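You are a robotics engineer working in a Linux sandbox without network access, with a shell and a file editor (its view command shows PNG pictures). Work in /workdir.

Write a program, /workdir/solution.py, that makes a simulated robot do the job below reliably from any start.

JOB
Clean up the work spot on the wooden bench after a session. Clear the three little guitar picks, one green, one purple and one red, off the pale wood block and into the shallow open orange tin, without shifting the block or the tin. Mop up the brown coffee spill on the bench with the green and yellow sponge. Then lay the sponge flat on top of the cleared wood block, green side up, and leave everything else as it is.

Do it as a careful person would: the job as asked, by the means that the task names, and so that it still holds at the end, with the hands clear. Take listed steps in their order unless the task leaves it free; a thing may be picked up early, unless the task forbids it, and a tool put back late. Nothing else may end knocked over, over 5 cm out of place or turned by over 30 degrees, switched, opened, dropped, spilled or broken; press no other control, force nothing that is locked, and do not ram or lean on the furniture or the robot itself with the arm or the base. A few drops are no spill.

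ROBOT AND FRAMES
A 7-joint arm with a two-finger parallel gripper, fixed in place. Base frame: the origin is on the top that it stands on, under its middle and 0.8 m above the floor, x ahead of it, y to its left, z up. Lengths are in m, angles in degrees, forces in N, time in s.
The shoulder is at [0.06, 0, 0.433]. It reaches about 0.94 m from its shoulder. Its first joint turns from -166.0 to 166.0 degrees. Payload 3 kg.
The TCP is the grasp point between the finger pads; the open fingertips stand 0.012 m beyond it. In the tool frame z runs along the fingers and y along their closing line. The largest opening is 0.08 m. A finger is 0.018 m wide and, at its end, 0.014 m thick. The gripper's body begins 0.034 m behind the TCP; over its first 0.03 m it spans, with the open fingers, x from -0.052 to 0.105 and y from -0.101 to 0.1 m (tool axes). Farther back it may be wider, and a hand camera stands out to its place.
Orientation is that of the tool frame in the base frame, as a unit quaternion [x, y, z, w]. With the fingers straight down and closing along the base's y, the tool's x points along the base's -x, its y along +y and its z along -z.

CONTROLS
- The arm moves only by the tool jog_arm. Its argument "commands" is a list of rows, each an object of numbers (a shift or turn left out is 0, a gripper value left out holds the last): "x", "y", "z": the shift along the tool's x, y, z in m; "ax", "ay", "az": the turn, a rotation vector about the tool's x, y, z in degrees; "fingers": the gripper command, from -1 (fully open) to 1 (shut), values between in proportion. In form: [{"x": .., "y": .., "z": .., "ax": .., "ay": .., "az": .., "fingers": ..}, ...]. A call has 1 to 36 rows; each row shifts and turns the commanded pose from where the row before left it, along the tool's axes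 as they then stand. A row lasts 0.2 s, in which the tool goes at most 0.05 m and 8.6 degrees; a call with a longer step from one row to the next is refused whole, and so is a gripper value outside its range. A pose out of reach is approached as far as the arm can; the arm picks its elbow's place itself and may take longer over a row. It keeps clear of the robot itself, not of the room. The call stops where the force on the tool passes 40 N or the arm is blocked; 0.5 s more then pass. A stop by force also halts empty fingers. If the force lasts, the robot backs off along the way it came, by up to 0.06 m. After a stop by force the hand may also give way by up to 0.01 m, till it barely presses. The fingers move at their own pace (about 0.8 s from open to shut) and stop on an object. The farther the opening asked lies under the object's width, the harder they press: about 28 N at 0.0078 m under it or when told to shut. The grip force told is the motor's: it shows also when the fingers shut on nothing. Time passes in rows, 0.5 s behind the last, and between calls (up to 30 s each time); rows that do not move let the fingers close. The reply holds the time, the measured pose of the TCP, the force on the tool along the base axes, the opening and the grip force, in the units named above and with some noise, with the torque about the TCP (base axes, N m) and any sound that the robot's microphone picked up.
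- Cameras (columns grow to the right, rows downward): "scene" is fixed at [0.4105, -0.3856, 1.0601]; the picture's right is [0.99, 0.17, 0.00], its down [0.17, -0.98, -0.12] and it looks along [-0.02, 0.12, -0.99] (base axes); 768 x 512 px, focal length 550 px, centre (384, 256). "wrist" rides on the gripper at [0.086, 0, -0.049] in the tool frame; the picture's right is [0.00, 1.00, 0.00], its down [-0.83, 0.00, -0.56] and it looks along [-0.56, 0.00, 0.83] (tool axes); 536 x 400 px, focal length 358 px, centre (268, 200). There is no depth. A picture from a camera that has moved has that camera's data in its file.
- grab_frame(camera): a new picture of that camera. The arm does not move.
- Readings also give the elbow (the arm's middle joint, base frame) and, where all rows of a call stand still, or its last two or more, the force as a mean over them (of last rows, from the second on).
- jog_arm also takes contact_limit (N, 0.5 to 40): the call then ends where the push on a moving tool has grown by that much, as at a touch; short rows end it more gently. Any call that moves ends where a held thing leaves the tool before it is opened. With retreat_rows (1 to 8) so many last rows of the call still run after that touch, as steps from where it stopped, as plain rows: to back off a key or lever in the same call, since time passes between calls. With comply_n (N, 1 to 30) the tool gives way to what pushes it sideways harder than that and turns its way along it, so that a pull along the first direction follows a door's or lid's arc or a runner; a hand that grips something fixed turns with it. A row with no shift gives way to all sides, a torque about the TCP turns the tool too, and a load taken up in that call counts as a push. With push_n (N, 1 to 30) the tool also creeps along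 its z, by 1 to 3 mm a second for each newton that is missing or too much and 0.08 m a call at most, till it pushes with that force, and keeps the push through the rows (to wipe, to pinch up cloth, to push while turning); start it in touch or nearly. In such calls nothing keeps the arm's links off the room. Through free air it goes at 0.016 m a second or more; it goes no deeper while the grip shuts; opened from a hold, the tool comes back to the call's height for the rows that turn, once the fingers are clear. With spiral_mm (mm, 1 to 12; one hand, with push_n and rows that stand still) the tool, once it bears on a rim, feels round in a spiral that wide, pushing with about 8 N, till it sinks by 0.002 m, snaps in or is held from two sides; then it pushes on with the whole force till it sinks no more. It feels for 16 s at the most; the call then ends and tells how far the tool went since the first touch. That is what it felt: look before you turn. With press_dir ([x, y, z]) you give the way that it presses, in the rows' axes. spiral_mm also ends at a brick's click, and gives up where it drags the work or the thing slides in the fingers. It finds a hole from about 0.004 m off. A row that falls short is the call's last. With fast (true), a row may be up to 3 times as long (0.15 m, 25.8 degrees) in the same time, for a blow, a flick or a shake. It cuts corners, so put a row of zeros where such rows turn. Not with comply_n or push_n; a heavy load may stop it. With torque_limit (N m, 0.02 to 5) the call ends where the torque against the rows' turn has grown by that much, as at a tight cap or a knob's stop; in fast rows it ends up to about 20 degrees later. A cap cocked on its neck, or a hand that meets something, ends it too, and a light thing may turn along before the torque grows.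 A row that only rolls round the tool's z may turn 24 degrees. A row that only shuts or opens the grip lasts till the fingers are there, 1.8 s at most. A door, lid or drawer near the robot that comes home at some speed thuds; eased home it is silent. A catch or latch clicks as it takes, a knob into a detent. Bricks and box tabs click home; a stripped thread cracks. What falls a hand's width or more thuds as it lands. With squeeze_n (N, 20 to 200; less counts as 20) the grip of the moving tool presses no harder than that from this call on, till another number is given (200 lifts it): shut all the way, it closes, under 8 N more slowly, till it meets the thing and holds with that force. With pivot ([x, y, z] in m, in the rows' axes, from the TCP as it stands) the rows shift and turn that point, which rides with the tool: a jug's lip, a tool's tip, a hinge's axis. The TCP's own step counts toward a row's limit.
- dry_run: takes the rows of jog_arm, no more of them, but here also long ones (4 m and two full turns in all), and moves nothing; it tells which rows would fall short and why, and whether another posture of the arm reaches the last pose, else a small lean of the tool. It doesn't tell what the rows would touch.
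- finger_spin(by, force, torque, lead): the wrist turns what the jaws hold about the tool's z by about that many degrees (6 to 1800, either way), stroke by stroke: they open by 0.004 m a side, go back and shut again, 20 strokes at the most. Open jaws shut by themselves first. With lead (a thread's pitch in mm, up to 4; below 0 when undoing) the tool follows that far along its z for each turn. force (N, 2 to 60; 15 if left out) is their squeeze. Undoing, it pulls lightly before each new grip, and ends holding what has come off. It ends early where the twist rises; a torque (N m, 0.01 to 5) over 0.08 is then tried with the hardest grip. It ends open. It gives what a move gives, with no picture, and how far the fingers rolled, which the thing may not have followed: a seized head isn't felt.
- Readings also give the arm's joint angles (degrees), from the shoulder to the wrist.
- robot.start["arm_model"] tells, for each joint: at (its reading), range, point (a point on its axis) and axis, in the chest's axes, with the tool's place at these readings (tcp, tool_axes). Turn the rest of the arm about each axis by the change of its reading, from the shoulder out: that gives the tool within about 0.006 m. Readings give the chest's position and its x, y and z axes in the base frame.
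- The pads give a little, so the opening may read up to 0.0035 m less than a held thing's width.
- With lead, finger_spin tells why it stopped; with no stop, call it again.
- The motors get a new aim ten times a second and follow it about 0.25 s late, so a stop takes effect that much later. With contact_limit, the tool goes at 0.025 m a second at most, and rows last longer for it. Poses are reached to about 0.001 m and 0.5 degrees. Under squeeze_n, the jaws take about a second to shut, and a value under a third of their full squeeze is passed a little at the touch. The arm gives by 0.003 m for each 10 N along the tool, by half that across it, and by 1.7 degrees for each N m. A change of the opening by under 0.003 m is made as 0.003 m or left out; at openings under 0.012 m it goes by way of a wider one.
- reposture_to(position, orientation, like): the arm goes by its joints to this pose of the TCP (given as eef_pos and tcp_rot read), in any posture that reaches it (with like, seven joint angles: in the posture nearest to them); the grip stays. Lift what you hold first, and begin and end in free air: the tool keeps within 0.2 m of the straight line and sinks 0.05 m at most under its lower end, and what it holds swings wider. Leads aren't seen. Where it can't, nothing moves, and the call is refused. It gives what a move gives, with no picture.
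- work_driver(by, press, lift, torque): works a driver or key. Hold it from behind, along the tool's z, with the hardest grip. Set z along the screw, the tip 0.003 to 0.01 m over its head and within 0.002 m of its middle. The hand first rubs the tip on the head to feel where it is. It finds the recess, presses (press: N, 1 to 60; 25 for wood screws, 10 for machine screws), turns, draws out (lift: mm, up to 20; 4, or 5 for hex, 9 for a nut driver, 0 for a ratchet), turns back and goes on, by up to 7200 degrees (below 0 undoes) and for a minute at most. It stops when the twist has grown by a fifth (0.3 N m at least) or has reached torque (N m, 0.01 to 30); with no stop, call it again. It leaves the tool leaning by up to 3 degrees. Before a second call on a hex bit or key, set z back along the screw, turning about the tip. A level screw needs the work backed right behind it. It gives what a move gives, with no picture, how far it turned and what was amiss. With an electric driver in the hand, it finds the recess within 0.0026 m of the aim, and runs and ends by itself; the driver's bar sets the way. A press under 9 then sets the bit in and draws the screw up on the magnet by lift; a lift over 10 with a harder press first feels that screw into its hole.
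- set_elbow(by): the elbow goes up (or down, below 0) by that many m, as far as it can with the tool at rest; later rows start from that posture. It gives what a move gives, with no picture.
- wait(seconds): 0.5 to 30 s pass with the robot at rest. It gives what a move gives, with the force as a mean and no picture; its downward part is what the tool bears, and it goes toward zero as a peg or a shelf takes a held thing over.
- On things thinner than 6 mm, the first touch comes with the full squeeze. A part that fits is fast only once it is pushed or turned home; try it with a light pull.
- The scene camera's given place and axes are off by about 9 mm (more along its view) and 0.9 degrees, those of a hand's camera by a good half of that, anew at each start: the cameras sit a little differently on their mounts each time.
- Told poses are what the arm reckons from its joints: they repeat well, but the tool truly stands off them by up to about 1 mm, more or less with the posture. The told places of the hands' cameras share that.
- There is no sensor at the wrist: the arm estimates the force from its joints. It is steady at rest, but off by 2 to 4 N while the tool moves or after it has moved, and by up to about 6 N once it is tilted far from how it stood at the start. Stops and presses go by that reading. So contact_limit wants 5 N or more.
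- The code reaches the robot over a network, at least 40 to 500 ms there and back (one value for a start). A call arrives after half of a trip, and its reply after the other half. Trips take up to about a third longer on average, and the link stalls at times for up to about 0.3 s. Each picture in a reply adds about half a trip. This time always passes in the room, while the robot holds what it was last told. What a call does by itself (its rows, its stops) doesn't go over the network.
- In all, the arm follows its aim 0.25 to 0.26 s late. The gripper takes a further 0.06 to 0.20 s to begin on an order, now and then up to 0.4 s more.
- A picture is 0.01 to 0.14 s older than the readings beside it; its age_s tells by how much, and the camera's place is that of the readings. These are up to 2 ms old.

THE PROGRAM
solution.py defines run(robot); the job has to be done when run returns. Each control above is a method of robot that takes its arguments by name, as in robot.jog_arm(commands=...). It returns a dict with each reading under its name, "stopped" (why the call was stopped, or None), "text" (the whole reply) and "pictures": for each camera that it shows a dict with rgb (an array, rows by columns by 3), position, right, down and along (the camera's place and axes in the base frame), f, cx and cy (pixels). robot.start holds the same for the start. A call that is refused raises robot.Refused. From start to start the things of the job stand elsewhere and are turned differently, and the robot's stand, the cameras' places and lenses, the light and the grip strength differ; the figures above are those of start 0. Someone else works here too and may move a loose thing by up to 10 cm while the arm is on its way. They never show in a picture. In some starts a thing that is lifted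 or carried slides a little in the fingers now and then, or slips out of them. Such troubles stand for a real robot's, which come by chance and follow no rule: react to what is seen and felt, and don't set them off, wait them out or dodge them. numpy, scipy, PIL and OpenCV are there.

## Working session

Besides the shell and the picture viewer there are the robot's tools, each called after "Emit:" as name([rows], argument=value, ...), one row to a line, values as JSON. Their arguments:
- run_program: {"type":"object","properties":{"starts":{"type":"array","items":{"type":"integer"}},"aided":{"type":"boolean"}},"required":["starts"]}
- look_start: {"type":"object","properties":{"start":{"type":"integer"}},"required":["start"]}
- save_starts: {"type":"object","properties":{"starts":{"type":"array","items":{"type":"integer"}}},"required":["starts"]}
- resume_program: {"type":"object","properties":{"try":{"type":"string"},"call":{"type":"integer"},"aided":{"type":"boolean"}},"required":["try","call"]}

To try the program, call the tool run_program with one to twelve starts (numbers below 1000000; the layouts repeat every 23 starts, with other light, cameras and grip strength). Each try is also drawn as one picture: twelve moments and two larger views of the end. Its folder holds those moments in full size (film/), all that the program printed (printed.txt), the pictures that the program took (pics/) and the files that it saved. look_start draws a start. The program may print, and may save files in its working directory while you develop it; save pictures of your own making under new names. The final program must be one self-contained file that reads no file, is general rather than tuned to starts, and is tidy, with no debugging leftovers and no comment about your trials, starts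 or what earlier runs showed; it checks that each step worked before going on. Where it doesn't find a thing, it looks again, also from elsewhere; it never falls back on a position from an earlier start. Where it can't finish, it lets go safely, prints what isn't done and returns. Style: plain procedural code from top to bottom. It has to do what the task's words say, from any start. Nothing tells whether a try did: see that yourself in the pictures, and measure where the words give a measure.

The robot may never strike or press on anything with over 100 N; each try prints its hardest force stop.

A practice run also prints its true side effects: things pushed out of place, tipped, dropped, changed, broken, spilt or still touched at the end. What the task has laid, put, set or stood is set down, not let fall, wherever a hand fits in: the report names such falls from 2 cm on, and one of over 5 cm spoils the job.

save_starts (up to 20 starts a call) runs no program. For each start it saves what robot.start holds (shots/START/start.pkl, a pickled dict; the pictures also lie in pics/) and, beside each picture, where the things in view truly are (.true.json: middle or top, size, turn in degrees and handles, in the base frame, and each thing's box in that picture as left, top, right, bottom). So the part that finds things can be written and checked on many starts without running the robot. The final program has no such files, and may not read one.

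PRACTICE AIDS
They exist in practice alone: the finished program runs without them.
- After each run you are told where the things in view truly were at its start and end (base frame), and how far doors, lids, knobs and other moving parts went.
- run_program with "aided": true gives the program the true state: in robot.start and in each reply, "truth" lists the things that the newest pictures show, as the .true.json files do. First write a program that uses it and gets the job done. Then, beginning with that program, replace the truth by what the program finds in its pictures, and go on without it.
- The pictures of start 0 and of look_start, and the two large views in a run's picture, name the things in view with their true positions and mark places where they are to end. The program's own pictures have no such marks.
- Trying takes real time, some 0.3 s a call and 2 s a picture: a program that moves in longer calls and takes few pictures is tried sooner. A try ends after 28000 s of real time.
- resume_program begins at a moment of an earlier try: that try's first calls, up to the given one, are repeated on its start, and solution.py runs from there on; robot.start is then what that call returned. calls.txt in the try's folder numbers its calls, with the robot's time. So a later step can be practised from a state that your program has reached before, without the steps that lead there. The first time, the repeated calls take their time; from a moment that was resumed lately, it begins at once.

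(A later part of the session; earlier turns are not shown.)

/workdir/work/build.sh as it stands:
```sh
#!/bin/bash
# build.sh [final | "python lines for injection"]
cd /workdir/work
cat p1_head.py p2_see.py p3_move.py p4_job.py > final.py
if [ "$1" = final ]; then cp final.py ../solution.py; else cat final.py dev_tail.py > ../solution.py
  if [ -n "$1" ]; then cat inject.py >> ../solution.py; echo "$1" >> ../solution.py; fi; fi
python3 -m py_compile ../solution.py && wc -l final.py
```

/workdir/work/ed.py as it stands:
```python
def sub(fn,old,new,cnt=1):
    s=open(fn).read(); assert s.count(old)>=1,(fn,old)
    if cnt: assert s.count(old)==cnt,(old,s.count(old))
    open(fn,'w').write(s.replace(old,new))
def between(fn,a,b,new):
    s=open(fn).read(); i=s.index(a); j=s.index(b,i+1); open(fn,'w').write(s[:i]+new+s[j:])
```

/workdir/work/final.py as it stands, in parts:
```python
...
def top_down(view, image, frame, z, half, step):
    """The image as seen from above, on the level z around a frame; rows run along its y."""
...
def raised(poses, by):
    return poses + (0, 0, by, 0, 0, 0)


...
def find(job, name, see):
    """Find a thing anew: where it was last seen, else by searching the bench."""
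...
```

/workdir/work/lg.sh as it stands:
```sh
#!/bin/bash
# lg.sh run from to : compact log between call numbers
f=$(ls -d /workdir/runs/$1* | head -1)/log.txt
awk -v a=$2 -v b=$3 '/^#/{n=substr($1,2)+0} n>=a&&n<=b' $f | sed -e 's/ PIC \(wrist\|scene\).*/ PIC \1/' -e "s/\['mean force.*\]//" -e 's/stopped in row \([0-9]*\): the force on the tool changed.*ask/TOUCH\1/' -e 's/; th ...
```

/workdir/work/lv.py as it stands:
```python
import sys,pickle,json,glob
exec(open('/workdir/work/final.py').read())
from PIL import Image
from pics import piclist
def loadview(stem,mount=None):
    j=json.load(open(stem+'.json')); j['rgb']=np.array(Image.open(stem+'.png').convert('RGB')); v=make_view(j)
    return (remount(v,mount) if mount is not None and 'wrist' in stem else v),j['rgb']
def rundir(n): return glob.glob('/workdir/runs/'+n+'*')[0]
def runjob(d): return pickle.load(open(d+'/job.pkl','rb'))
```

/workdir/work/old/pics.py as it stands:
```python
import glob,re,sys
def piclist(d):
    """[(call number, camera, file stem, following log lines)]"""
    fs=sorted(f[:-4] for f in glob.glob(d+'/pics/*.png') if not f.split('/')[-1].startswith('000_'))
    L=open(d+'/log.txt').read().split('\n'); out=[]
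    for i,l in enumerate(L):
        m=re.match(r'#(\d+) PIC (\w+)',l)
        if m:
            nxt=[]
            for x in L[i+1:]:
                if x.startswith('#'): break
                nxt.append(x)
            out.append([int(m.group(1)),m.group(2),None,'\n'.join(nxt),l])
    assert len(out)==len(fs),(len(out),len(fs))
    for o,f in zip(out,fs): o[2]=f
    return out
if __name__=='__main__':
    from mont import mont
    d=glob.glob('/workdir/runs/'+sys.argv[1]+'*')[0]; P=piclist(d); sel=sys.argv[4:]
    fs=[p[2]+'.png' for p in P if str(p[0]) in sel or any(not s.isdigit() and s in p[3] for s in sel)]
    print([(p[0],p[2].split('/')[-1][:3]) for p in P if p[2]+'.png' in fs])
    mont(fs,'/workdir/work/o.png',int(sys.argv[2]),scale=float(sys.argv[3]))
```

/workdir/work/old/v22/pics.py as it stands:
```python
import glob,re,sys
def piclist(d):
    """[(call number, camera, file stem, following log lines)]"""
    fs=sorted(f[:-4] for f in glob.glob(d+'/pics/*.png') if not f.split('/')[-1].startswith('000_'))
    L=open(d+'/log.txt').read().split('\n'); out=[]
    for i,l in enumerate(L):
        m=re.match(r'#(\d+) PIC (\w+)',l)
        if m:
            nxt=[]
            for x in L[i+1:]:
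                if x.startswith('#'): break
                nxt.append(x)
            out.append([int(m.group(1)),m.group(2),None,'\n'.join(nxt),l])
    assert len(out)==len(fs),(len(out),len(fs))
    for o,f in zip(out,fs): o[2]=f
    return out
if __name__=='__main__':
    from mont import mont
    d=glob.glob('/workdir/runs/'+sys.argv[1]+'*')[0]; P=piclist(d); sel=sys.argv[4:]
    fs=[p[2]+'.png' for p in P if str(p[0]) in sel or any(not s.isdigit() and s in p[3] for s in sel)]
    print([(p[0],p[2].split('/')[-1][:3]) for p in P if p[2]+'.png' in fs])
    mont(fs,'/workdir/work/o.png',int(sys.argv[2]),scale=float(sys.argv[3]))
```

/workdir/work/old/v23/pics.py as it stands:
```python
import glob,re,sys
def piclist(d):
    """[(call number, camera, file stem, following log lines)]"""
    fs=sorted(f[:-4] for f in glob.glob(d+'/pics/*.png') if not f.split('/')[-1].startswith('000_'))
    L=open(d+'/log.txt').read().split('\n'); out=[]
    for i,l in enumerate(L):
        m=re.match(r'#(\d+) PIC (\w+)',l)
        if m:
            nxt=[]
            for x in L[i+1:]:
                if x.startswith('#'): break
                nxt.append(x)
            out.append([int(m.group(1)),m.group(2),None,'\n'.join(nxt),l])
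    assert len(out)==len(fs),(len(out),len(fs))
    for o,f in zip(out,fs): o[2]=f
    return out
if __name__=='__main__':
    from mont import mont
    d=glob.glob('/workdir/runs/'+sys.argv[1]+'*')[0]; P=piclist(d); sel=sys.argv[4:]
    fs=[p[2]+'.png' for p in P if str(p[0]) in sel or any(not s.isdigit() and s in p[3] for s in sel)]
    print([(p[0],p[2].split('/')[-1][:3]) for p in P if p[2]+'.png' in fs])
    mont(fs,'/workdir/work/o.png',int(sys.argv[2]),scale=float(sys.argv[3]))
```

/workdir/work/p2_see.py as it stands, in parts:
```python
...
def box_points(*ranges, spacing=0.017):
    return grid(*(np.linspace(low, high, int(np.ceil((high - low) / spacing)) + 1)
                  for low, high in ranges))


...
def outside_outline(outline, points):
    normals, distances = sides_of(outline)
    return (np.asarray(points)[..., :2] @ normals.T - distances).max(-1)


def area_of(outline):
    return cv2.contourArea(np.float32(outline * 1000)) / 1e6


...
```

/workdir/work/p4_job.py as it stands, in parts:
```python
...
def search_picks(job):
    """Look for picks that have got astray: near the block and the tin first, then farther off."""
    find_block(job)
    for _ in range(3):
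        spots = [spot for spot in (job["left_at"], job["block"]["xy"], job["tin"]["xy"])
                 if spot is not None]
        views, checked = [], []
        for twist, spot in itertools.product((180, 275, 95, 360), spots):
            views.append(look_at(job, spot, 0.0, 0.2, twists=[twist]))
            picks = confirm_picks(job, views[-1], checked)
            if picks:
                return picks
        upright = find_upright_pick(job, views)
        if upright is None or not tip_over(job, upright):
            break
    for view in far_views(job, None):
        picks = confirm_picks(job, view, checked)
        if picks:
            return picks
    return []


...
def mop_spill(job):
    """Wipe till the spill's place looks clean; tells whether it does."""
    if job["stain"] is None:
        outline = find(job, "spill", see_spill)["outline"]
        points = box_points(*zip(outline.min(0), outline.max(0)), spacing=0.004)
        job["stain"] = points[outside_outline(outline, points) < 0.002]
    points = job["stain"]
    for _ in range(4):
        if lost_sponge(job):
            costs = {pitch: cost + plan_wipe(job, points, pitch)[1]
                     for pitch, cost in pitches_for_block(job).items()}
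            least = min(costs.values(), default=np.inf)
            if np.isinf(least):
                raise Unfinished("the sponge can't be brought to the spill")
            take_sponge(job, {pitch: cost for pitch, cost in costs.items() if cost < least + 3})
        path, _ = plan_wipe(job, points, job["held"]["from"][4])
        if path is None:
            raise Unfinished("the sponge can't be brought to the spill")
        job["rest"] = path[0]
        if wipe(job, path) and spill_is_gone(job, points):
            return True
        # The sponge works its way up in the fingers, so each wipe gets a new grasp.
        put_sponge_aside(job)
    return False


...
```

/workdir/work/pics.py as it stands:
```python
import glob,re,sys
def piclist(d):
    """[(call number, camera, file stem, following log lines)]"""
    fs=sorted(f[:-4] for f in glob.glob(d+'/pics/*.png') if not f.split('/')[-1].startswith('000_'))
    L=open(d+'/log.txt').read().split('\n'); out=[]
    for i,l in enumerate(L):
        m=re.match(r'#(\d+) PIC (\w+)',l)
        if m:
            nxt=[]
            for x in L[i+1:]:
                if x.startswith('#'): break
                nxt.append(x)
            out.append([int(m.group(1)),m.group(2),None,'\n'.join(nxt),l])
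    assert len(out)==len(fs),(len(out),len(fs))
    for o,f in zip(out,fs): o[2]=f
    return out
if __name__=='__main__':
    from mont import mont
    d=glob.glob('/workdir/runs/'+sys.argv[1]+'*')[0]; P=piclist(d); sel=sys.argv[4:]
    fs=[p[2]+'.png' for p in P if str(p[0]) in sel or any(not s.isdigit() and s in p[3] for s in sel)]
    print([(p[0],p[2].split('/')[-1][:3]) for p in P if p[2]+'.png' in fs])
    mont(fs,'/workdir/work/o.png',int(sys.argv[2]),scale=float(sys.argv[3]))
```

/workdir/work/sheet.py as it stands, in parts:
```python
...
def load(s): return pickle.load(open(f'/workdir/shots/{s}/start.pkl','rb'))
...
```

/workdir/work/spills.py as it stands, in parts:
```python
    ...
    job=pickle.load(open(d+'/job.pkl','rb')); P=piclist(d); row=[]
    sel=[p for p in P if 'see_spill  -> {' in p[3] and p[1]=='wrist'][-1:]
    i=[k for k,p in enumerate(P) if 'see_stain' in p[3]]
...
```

```bash
cd /workdir/work; ./lg.sh 042_start225 215 236 120 ; python3 pics.py 042_start225 4 0.55 see_stain
```

```text
#215 4  t296.6 [0.3686,-0.0452,0.1697] y0 p-0 F [0.5,-1.1,-1.5] op 0.0347 g 7.9 q [-30,2,20,171,-6,8,-184]   
#216 repo 0  t298.2 [0.3703,-0.0329,0.17] y-30 p-0 F [1.5,-1.3,-0.7] op 0.0347 g 9.3 q [-9,2,3,171,1,8,-157]   
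#217 repo 0  t299.8 [0.3715,-0.0203,0.1697] y-59 p-0 F [-0.3,-1.1,-1.3] op 0.0347 g 8.9 q [-6,2,2,171,0,8,-124]   
#218 repo 0  t301.3 [0.3716,-0.0087,0.1695] y-89 p0 F [0.3,-2.6,-1.0] op 0.0347 g 8.4 q [-2,2,1,171,-1,8,-91]   
#219 PIC wrist
  = see_stain  -> 0 clean 0.76 shown 0.94
#220 repo 0  t302.6 [0.3721,-0.0118,0.17] y269 p0 F [0.1,-1.7,-1.0] op 0.0347 g 9.2 q [-3,2,0,171,-1,8,-90]   
#221 PIC wrist
  = see_stain  -> 0 clean 0.82 shown 0.94
#222 2  t304.0 [0.3767,-0.0122,0.2204] y269 p0 F [0.6,-1.4,-2.2] op 0.0347 g 8.8 q [-2,-11,0,171,0,20,-91]   
#223 repo 0  t304.9 [0.3763,-0.0335,0.2197] y268 p-0 F [0.8,0.1,-0.8] op 0.0347 g 8.7 q [-4,-11,-2,171,-1,20,-93]   
#224 PIC wrist
  = see_stain  -> 0 clean 0.98 shown 1.00
#225 repo 0  t306.4 [0.3678,-0.0795,0.2199] y256 p-0 F [-1.1,1.1,-0.9] op 0.0347 g 8.2 q [-14,-11,0,171,0,20,-91]   
#226 PIC wrist
  = see_stain  -> 0 clean 0.98 shown 1.00
#227 repo 0  t308.2 [0.3637,-0.0938,0.2196] y226 p-0 F [0.4,-0.4,-0.2] op 0.0347 g 8.8 q [-17,-11,0,171,0,20,-64]   
#228 repo 0  t309.7 [0.3592,-0.1079,0.2202] y196 p-0 F [-0.5,0.4,0.3] op 0.0347 g 8.9 q [-22,-11,3,171,2,20,-38]   
#229 repo 0  t311.2 [0.3531,-0.1219,0.2197] y166 p-0 F [1.0,1.0,0.3] op 0.0347 g 8.7 q [-25,-11,3,171,2,20,-11]   
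#230 PIC wrist
  = see_stain  -> 0 clean 0.00 shown 0.00
#231 1  t312.4 [0.354,-0.1223,0.2206] y166 p0 F [1.1,0.7,0.8] op 0.0347 g 8.4 q [-26,-11,4,171,1,20,-9]   
#232 repo 0  t313.8 [0.3458,-0.1397,0.2202] y136 p-0 F [-1.9,1.1,0.4] op 0.0347 g 9.3 q [-28,-11,2,171,1,20,16]   
#233 repo 0  t315.3 [0.3363,-0.1564,0.2197] y106 p-0 F [0.3,-0.6,-1.0] op 0.0347 g 8.8 q [-30,-11,1,171,1,20,44]   
#234 repo 0  t316.8 [0.327,-0.1721,0.2205] y76 p-0 F [0.5,-0.9,-0.6] op 0.0347 g 8.6 q [-34,-11,1,171,0,20,71]   
#235 PIC wrist
  = see_stain  -> 0 clean 0.00 shown 0.00
>> set_sponge_down
#236 repo 0  t318.7 [0.3338,-0.1619,0.2209] y107 p-0 F [0.5,-0.7,-1.4] op 0.0347 g 8.4 q [-31,-11,0,171,0,20,42]   
[(219, '255'), (221, '257'), (224, '260'), (226, '262'), (230, '266'), (235, '272'), (269, '309'), (272, '312')]
```

View /workdir/work/o.png

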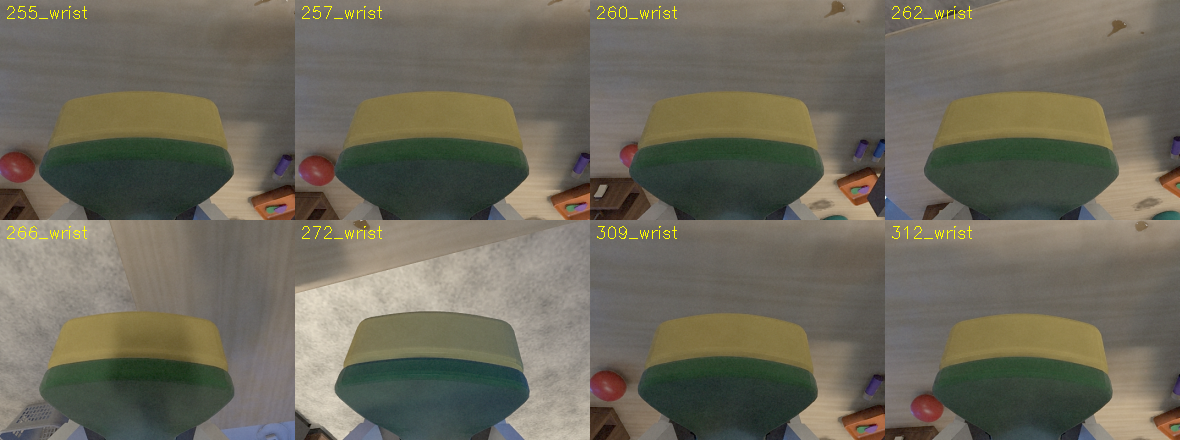

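```bash
cd /workdir/work; cat spills.py; cat > t_sp.py <<'E'
exec(open('lv.py').read())
d=rundir(sys.argv[1]); job=runjob(d); T=[]
for n,cam,stem,nxt,l in piclist(d):
    if cam=='wrist' and ('see_spill  -> {' in nxt or 'see_stain' in nxt):
        v,rgb=loadview(stem,job['mount']); fr={'xy':job['spill']['xy'],'yaw':0.}
        im=np.uint8(np.clip(top_down(v,rgb,fr,0.,.09,.0005)*1.3,0,255))[...,::-1].copy()
        cv2.polylines(im,[np.int32((job['spill']['outline']-fr['xy']+.09)/.0005)],True,(0,0,255),1); im=im[::-1].copy()
        cv2.putText(im,str(n),(4,14),0,.5,(255,255,255),1); T.append(im)
while len(T)%3: T.append(T[0]*0)
cv2.imwrite('o.png',np.vstack([np.hstack(T[i:i+3]) for i in range(0,len(T),3)]))
E
python3 t_sp.py 042_start225; ls ../runs/042_start225 ../runs/042_start225/film
```

```text
import sys,pickle,json,glob
exec(open('final.py').read())
from PIL import Image
def loadview(stem,mount):
    j=json.load(open(stem+'.json')); j['rgb']=np.array(Image.open(stem+'.png').convert('RGB')); return remount(make_view(j),mount),j['rgb']
from pics import piclist
tiles=[]
for d in sorted(sum((glob.glob('../runs/%s*'%a) for a in sys.argv[1:]),[])):
    job=pickle.load(open(d+'/job.pkl','rb')); P=piclist(d); row=[]
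    sel=[p for p in P if 'see_spill  -> {' in p[3] and p[1]=='wrist'][-1:]
    i=[k for k,p in enumerate(P) if 'see_stain' in p[3]]
    if not i: continue
    sel+=[P[i[-1]-1],P[i[-1]]]
    for p in sel:
        v,rgb=loadview(p[2],job['mount']); im=top_down(v,rgb,{'xy':job['spill']['xy'],'yaw':0},0,.07,.001)
        im=np.uint8(np.clip(im*130/np.median(im[im>0]),0,255))[...,::-1].copy(); row.append(im)
    cv2.putText(row[0],d[8:].replace('start',''),(2,12),0,.45,(0,255,255)); tiles.append(np.hstack(row+[row[0][:,:6]*0]))
while len(tiles)%3: tiles.append(tiles[0]*0)
cv2.imwrite('o.png',np.vstack([np.hstack(tiles[i:i+3]) for i in range(0,len(tiles),3)]))
../runs/042_start225:
calls.txt
film
film.png
job.pkl
log.txt
pics
printed.txt
solution.py

../runs/042_start225/film:
00_0s.png
01_22s.png
02_46s.png
03_69s.png
04_91s.png
05_115s.png
06_145s.png
07_183s.png
08_228s.png
09_284s.png
10_353s.png
11_420s.png
```

View /workdir/work/o.png

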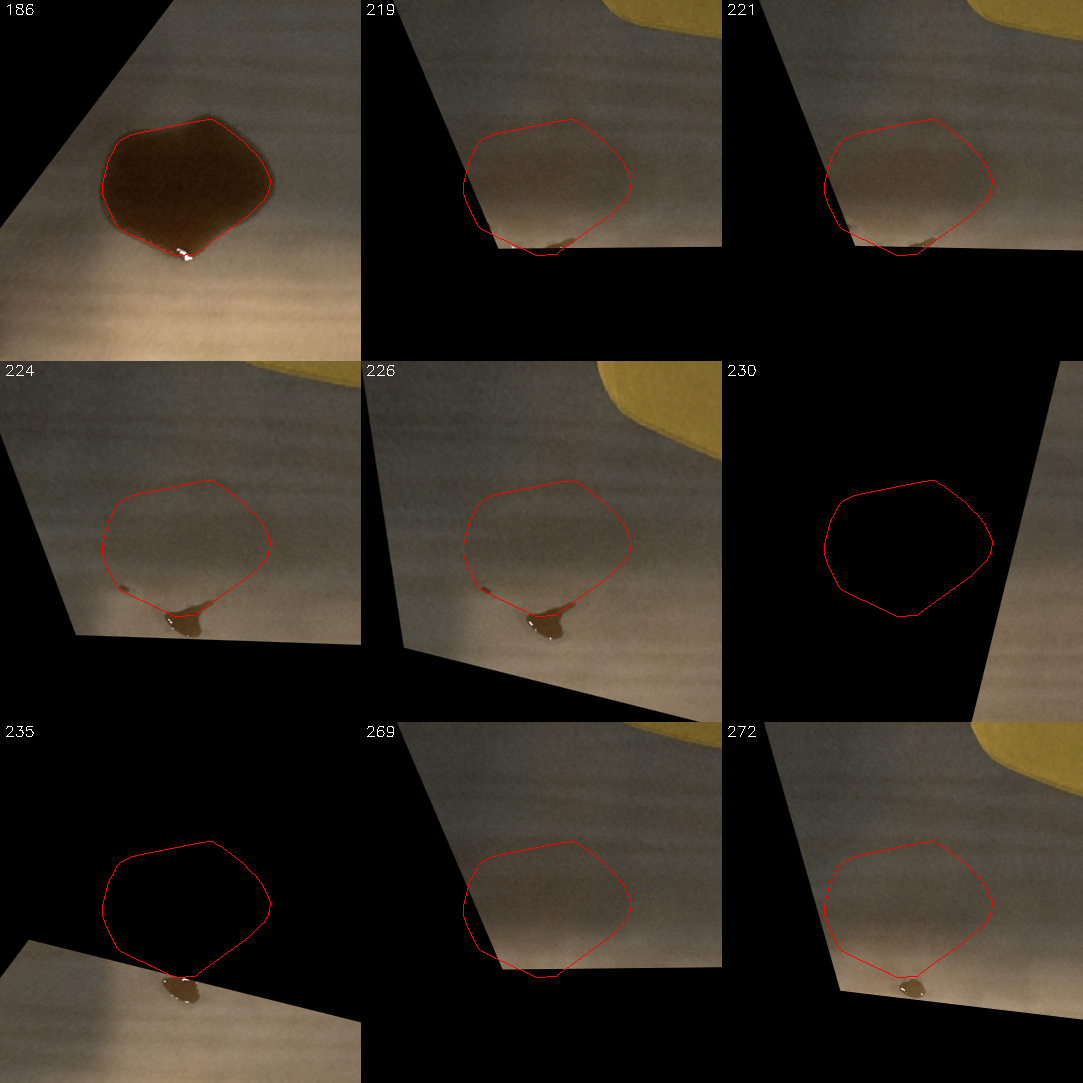

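```bash
cd /workdir/work; ./lg.sh 042_start225 247 272 200 | grep -v "repo 0" | head -40; grep -c "was blocked" ../runs/0[2-4]*/log.txt | grep -v ":0"; grep -h "was blocked" ../runs/0[2-4]*/log.txt | cut -c1-210 | head -20
```

```text
#247 1  t336.5 [0.2749,-0.0495,0.0247] y0 p-12 F [0.0,-1.3,-0.3] op 0.08 g 0.0 q [-4,39,-9,166,-13,-12,-179]   
#248 2  t337.6 [0.2737,-0.0501,0.065] y0 p-12 F [-0.4,0.1,-1.2] op 0.08 g 0.1 q [-4,28,-10,171,-15,-6,-179]   
  = set_sponge_down  -> True
  = plan_wipe [arr(299,2),0] -> [None,inf]
  = plan_wipe [arr(299,2),15] -> [arr(13,6),1.85]
  = plan_wipe [arr(299,2),25] -> [arr(13,6),0.4466]
  = plan_wipe [arr(299,2),-12] -> [arr(13,6),0.0005449]
>> take_sponge
#249 2  t339.9 [0.3133,-0.0592,0.1301] y0 p-12 F [-0.2,-0.9,-0.8] op 0.08 g 0.2 q [-13,8,-2,170,-13,13,-182]   
#251 PIC wrist
  = see_sponge  -> {xy:[0.2788,-0.049],yaw:0.8313,z:0,mf:0.7724}
  = grasp {15:3.1,25:2.53,-12:1.001} [[0.2788,-0.049,0.024,0.8313,-12.0,0.0],1.022]
>> grasp_sponge
#253 2  t343.8 [0.2968,-0.0531,0.0943] y0 p-12 F [0.5,-0.1,-0.3] op 0.08 g 0.2 q [-7,18,-7,170,-10,3,-184]   
#254 PIC wrist
  = see_sponge  -> {xy:[0.2764,-0.0491],yaw:0.827,z:0,mf:1.069}
#255 18  cont t348.4 [0.2778,-0.0483,0.0241] y1 p-12 F [-0.4,-0.3,0.9] op 0.08 g 0.0 q [-5,39,-8,165,-12,-12,-181]   
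#256 1  t349.8 [0.2782,-0.0484,0.025] y1 p-12 F [-0.1,-0.2,1.8] op 0.0359 g 6.9 q [-5,39,-8,166,-12,-12,-181] stopped in row 1: the held thing left the tool
  = grasp_sponge  -> None
#257 2  t350.8 [0.2777,-0.0485,0.0593] y1 p-12 F [0.7,-0.8,-1.3] op 0.0351 g 8.6 q [-5,29,-8,170,-13,-7,-181]   
  = take_sponge  -> None
  = plan_wipe [arr(299,2),-12] -> [arr(13,6),0.001382]
>> wipe
#259 1  t353.3 [0.2742,-0.0498,0.055] y0 p-12 F [0.9,0.0,-0.8] op 0.0351 g 8.3 q [-4,31,-9,170,-12,-8,-180]   
#260 11  cont t356.1 [0.2752,-0.0494,0.0255] y-0 p-12 F [0.9,0.7,1.2] op 0.0351 g 8.3 q [-5,39,-8,166,-13,-13,-179] TOUCH11  
#261 33  push pres t363.4 [0.272,-0.0502,0.0202] y0 p-12 F [-2.9,-4.0,3.5] op 0.0351 g 8.8 q [-7,40,-3,166,2,-14,-191]   
#262 33  push pres t370.7 [0.2734,-0.05,0.0203] y-0 p-12 F [-2.5,-3.7,5.3] op 0.0351 g 9.0 q [-7,40,-4,166,-4,-14,-187]   
#263 33  push pres t377.9 [0.2746,-0.0499,0.02] y0 p-12 F [-1.2,-3.2,5.2] op 0.0351 g 8.7 q [-6,40,-5,165,-3,-13,-187]   
#264 2  t379.0 [0.2755,-0.0493,0.0531] y0 p-12 F [1.1,-0.6,-1.1] op 0.0351 g 7.9 q [-5,31,-6,170,-4,-9,-186]   
  = wipe  -> True
#265 4  t380.6 [0.3649,-0.0702,0.1705] y0 p-0 F [0.3,-0.5,-1.1] op 0.0351 g 8.6 q [-18,2,5,170,0,8,-193]   
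#269 PIC wrist
  = see_stain  -> 0 clean 0.92 shown 0.92
#270 1  t386.7 [0.3734,-0.0086,0.1698] y-89 p-0 F [0.3,-0.9,-0.3] op 0.0351 g 8.4 q [-6,2,4,171,0,7,-92]   
#272 PIC wrist
  = see_stain  -> 0 clean 1.00 shown 1.00
  = mop_spill  -> True
>> lay_sponge
>> find_block
../runs/042_start225/log.txt:3
#211 jog_ 33  push pres t289.3 [0.2446, -0.0303, 0.0226] y0 p-12 F [-0.5, -0.7, 2.2] op 0.0351 g 9.1 q [2, 42, -12, 169, -18, -19, -171] stopped in row 8: the arm was blocked (arm near the robot's body); the  
#212 jog_ 35  push pres t291.7 [0.2493, -0.0275, 0.0221] y0 p-12 F [-1.5, -0.6, 2.6] op 0.0351 g 9.0 q [2, 42, -12, 168, -19, -19, -170] stopped in row 9: the arm was blocked (arm near the robot's body); the  
#213 jog_ 35  push pres t294.1 [0.2494, -0.0273, 0.022] y-0 p-12 F [0.1, -1.4, 3.2] op 0.0351 g 9.1 q [3, 42, -12, 168, -20, -19, -168] stopped in row 9: the arm was blocked (arm near the robot's body); the  
```

```bash
cd /workdir/work; python3 spills.py 040 041 042
```

```text
(no output)
```

View /workdir/work/o.png

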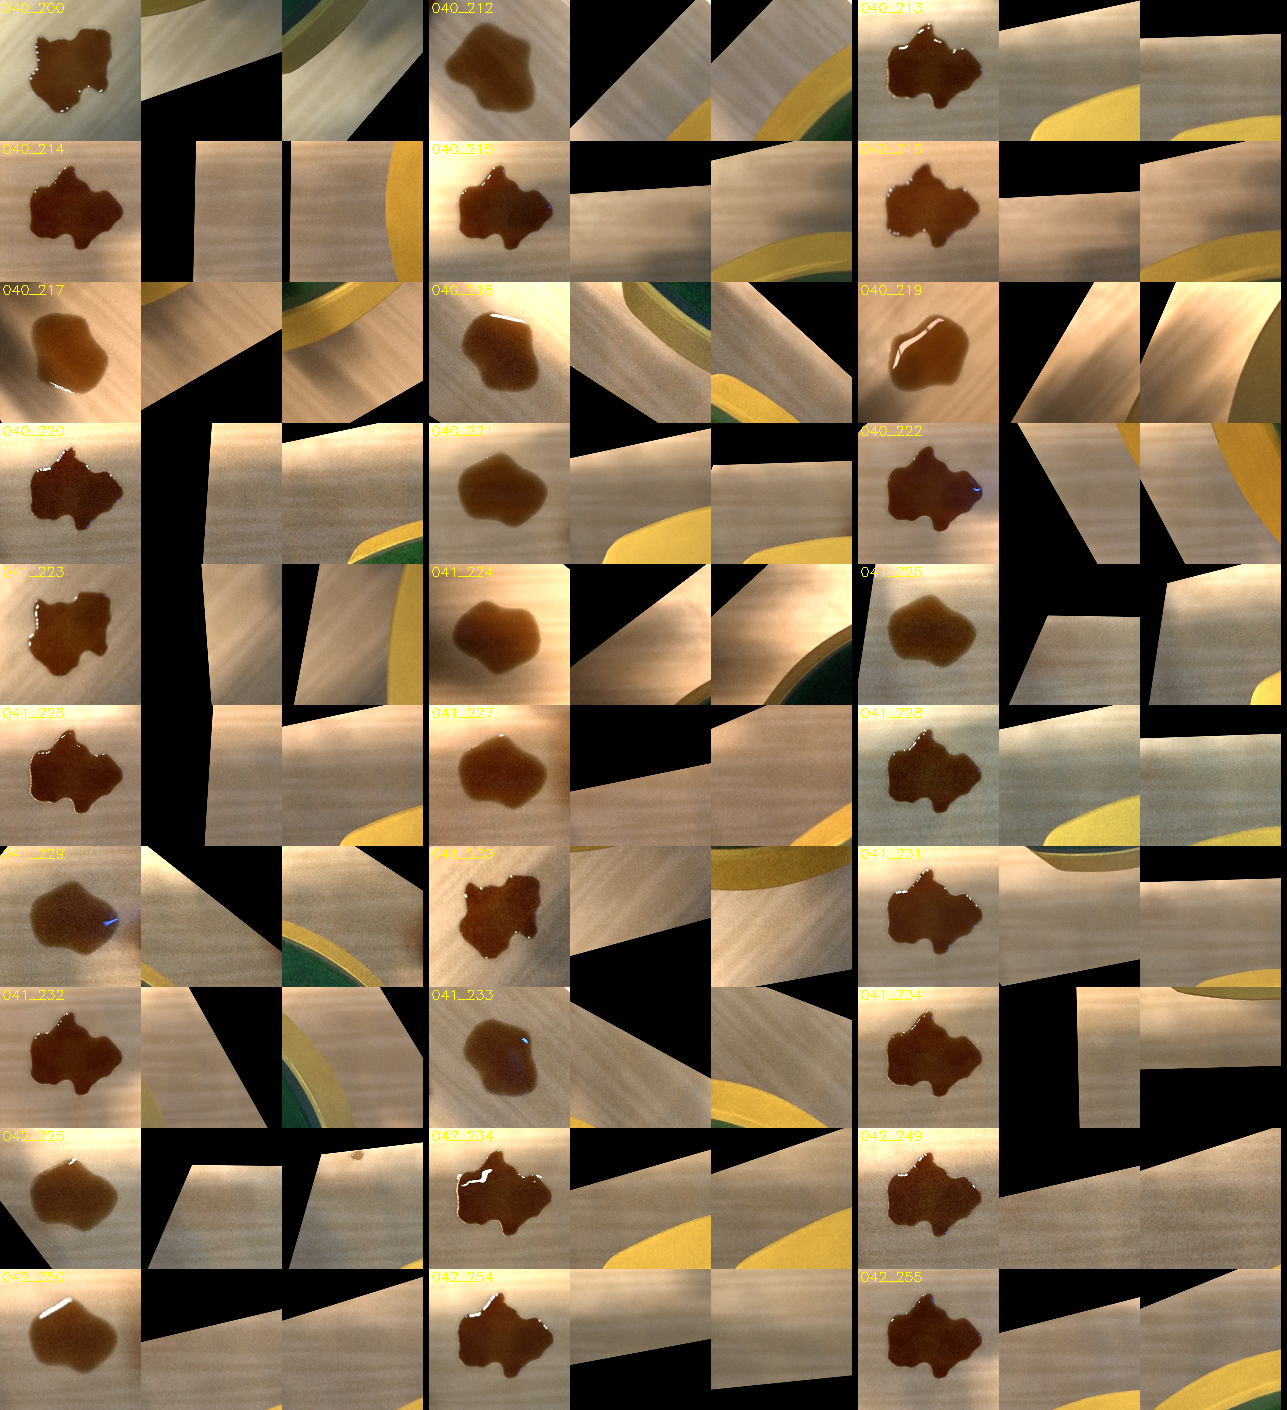

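```bash
cd /workdir/work; python3 - <<'E'
from ed import *
sub('p4_job.py','''        outline = find(job, "spill", see_spill)["outline"]
        points = box_points(*zip(outline.min(0), outline.max(0)), spacing=0.004)
        job["stain"] = points[outside_outline(outline, points) < 0.002]
    points = job["stain"]
    for _ in range(4):
''','''        job["stain"] = find(job, "spill", see_spill)["outline"]
    # A wipe that leaves some of the coffee may also have spread it.
    for margin in (0.002, 0.014, 0.014, 0.014):
        points = points_within(job["stain"], margin)
''')
sub('p4_job.py','''    for _ in range(3):
        if job["held"] is not None:
            poses = [raised(pose, job["pose"][2] - pose[2]) for pose in loop * 2 + [home]]
''','''    for way in (1, -1, 1):
        if job["held"] is not None:
            poses = [raised(pose, job["pose"][2] - pose[2]) for pose in loop[::way] * 2 + [home]]
''')
sub('p2_see.py','''def area_of(outline):''','''def points_within(outline, margin):
    points = box_points(*zip(outline.min(0) - margin, outline.max(0) + margin), spacing=0.004)
    return points[outside_outline(outline, points) < margin]


def area_of(outline):''')
E
./build.sh; cat > edge.py <<'E'
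import re,glob,pickle,numpy as np,sys
tot={'p':0,'s':0}; out={}; 
for d in sorted(sum((glob.glob('../runs/%s*'%a) for a in sys.argv[1:]),[])):
    try: L=open(d+'/log.txt').read().split('\n'); job=pickle.load(open(d+'/job.pkl','rb'))
    except Exception: continue
    if job['block'] is None: continue
    a=np.radians(job['along_bench']); n=np.array([-np.sin(a),np.cos(a)]); b=(job['block']['xy']-(.06,0))@n; n=n*np.sign(b); last=0; lo=9; T=0
    for l in L:
        m=re.match(r'#(\d+) .* t([\d.]+) \[([-\d.]+), ([-\d.]+), ([-\d.]+)\].* op ([\d.]+) g ([-\d.]+)',l)
        if not m: continue
        t,x,y,z,op,g=map(float,m.groups()[1:]); c=(np.array([x,y])-(.06,0))@n
        if g>2 and op>.01:
            k='s' if op>.031 else 'p'; tot[k]+=t-last; lo=min(lo,c)
            if z>.07 and c<-.08: T+=t-last
        last=t
    sp=(job['spill']['xy']-(.06,0))@n if job['spill'] else 9
    if T: print(d[8:],'L%d'%(int(d.split('start')[1])%23),'block %.2f spill %.2f lowest %.3f time %.0f'%(abs(b),sp,lo,T))
print(tot)
E
python3 edge.py 032 033 040 041 042; python3 slips2.py 01 02 03 04 | grep -v "pick#"
```

```text
1730 final.py
032_start1121 L17 block 0.13 spill -0.06 lowest -0.085 time 2
032_start1127 L0 block 0.11 spill -0.09 lowest -0.127 time 7
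033_start1056 L21 block 0.13 spill -0.05 lowest -0.086 time 3
033_start1081 L0 block 0.12 spill -0.09 lowest -0.135 time 10
033_start1133 L6 block 0.13 spill -0.05 lowest -0.103 time 4
033_start1137 L10 block 0.14 spill -0.09 lowest -0.105 time 23
040_start200 L16 block 0.09 spill -0.09 lowest -0.138 time 7
040_start213 L6 block 0.13 spill -0.05 lowest -0.103 time 5
040_start215 L8 block 0.09 spill -0.09 lowest -0.116 time 11
040_start216 L9 block 0.09 spill -0.09 lowest -0.128 time 12
040_start217 L10 block 0.14 spill -0.09 lowest -0.092 time 8
041_start223 L16 block 0.09 spill -0.09 lowest -0.133 time 19
041_start224 L17 block 0.13 spill -0.05 lowest -0.098 time 6
041_start225 L18 block 0.13 spill -0.05 lowest -0.093 time 3
041_start227 L20 block 0.13 spill -0.05 lowest -0.090 time 2
041_start228 L21 block 0.13 spill -0.05 lowest -0.086 time 3
041_start230 L0 block 0.11 spill -0.09 lowest -0.136 time 7
041_start234 L4 block 0.13 spill -0.05 lowest -0.101 time 42
042_start225 L18 block 0.13 spill -0.05 lowest -0.172 time 23
042_start254 L1 block 0.12 spill -0.05 lowest -0.123 time 13
{'p': 2785.3000000000065, 's': 5210.7000000000135}
122 runs; carry s/pick 16.9; share of carry high over tin 0.39
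```

```bash
cd /workdir/work; cat build.sh; wc -l p*.py; mkdir -p old/v25; cp p1_head.py p2_see.py p3_move.py p4_job.py old/v25/; cat p1_head.py
```

```text
#!/bin/bash
# build.sh [final | "python lines for injection"]
cd /workdir/work
cat p1_head.py p2_see.py p3_move.py p4_job.py > final.py
if [ "$1" = final ]; then cp final.py ../solution.py; else cat final.py dev_tail.py > ../solution.py
  if [ -n "$1" ]; then cat inject.py >> ../solution.py; echo "$1" >> ../solution.py; fi; fi
python3 -m py_compile ../solution.py && wc -l final.py
   67 p1_head.py
  438 p2_see.py
  441 p3_move.py
  784 p4_job.py
   22 pics.py
   16 pinches.py
 1768 total
"""Put three guitar picks into a tin, mop up a spill and lay the sponge on the wood block.

Lengths are in m and angles in degrees, in the robot's base frame; the bench top is z = 0.
"""
import itertools
import re

import cv2
import numpy as np
from scipy import ndimage
from scipy.optimize import least_squares
from scipy.spatial.transform import Rotation

# The things of the job: length, width, height.
BLOCK = (0.160, 0.060, 0.045)
TIN = (0.095, 0.078, 0.020)
SPONGE = (0.090, 0.060, 0.032)
BLOCK_FACE = (0.155, 0.055, 0.045)      # the block up to its rounded edges
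SCOURER = 0.007                         # thickness of the sponge's green layer
TIN_FLOOR = 0.004
TIN_WALL = 0.003
PICK_THICKNESS = 0.0015
PICK_NARROWEST = 0.0244                 # across one of its long flanks
PICK_OUTLINE = 0.001 * np.array([(0, -17.45), (7.25, -9.6), (13, 4.05), (10.9, 10.05),
                                 (0, 12.55), (-10.9, 10.05), (-13, 4.05), (-7.25, -9.6)])
PICK_COLOURS = ("green", "purple", "red")
WOOD_TINT = np.array([0.21, 0.27])      # log(red / green) and log(green / blue)
FAINT_EDGES, CLEAR_EDGES = 6.0, 8.3     # scores that confirm the block's place, and that show it

# The robot.
SHOULDER = np.array([0.06, 0.0, 0.433])
UPPER_ARM, FOREARM = 0.3266, 0.3928
UPPER_ARM_KINK, FOREARM_KINK = 14.63, 12.13     # by which they slant, as the elbow is set off
WRIST_BACK, WRIST_ASIDE = 0.207, 0.088  # from the TCP to the middle of the wrist
FINGERTIP = 0.0123                      # beyond the TCP
OPEN = 0.08
CAMERA_AHEAD, CAMERA_ABOVE = 0.086, 0.049
FINGER_ROW, FINGER_GAP = 308, slice(150, 385)   # where the fingers show to the hand's camera
SLIP = "held thing left"
STAND = (0.358, 0.358, 0.10)            # the plate that the arm is bolted to
STAND_PLACE = {"xy": np.array([-0.031, 0.036]), "yaw": 0.0, "z": 0.0}

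# The shelf that runs along the back of the bench.
SHELF_DISTANCE, SHELF_HEIGHT = 0.39, 0.43   # from the arm's first joint, and over the bench

# How the work is done.
HIGH = 0.28                             # a height of the TCP that clears all on the bench
DRAWN_IN = 0.31                         # a radius at which the arm can turn freely
OVER_TIN = 0.06                         # the TCP's height while it carries a pick over the tin
# Heights over the tin's floor, pitches and rolls at which a pick may be let go.
PLAIN_RELEASES = ((0.002, 0.009, 0.017), (0, -12, 15, 25, 35), (0,))
CRAMPED_RELEASES = ((0.009, 0.017, 0.026, 0.034), (-35, -25, 15, 30, 45), (0, -12, 12))
TIPPING_HEIGHT = 0.008                  # at which a pick on its edge is looked for and pushed
SPONGE_HOLD = 0.024                     # the TCP's height over the sponge's underside
SPONGE_SQUEEZED = 0.034
SPONGE_PITCHES = (0, 15, 25, -12)
MAP_CORNER, MAP_CELL, MAP_COUNT = np.array([-0.5, -1.0]), 0.01, (200, 160)
MAP_LEVELS = (0.0, 0.015, 0.03, 0.045, 0.06, 0.08, 0.10, 0.13, 0.17, 0.23)
BERTH = 2                               # cells of the map to keep free around other things


class Unfinished(Exception):
    """A step can't be completed."""


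class Blocked(Unfinished):
    """The arm has met something on its way."""
```

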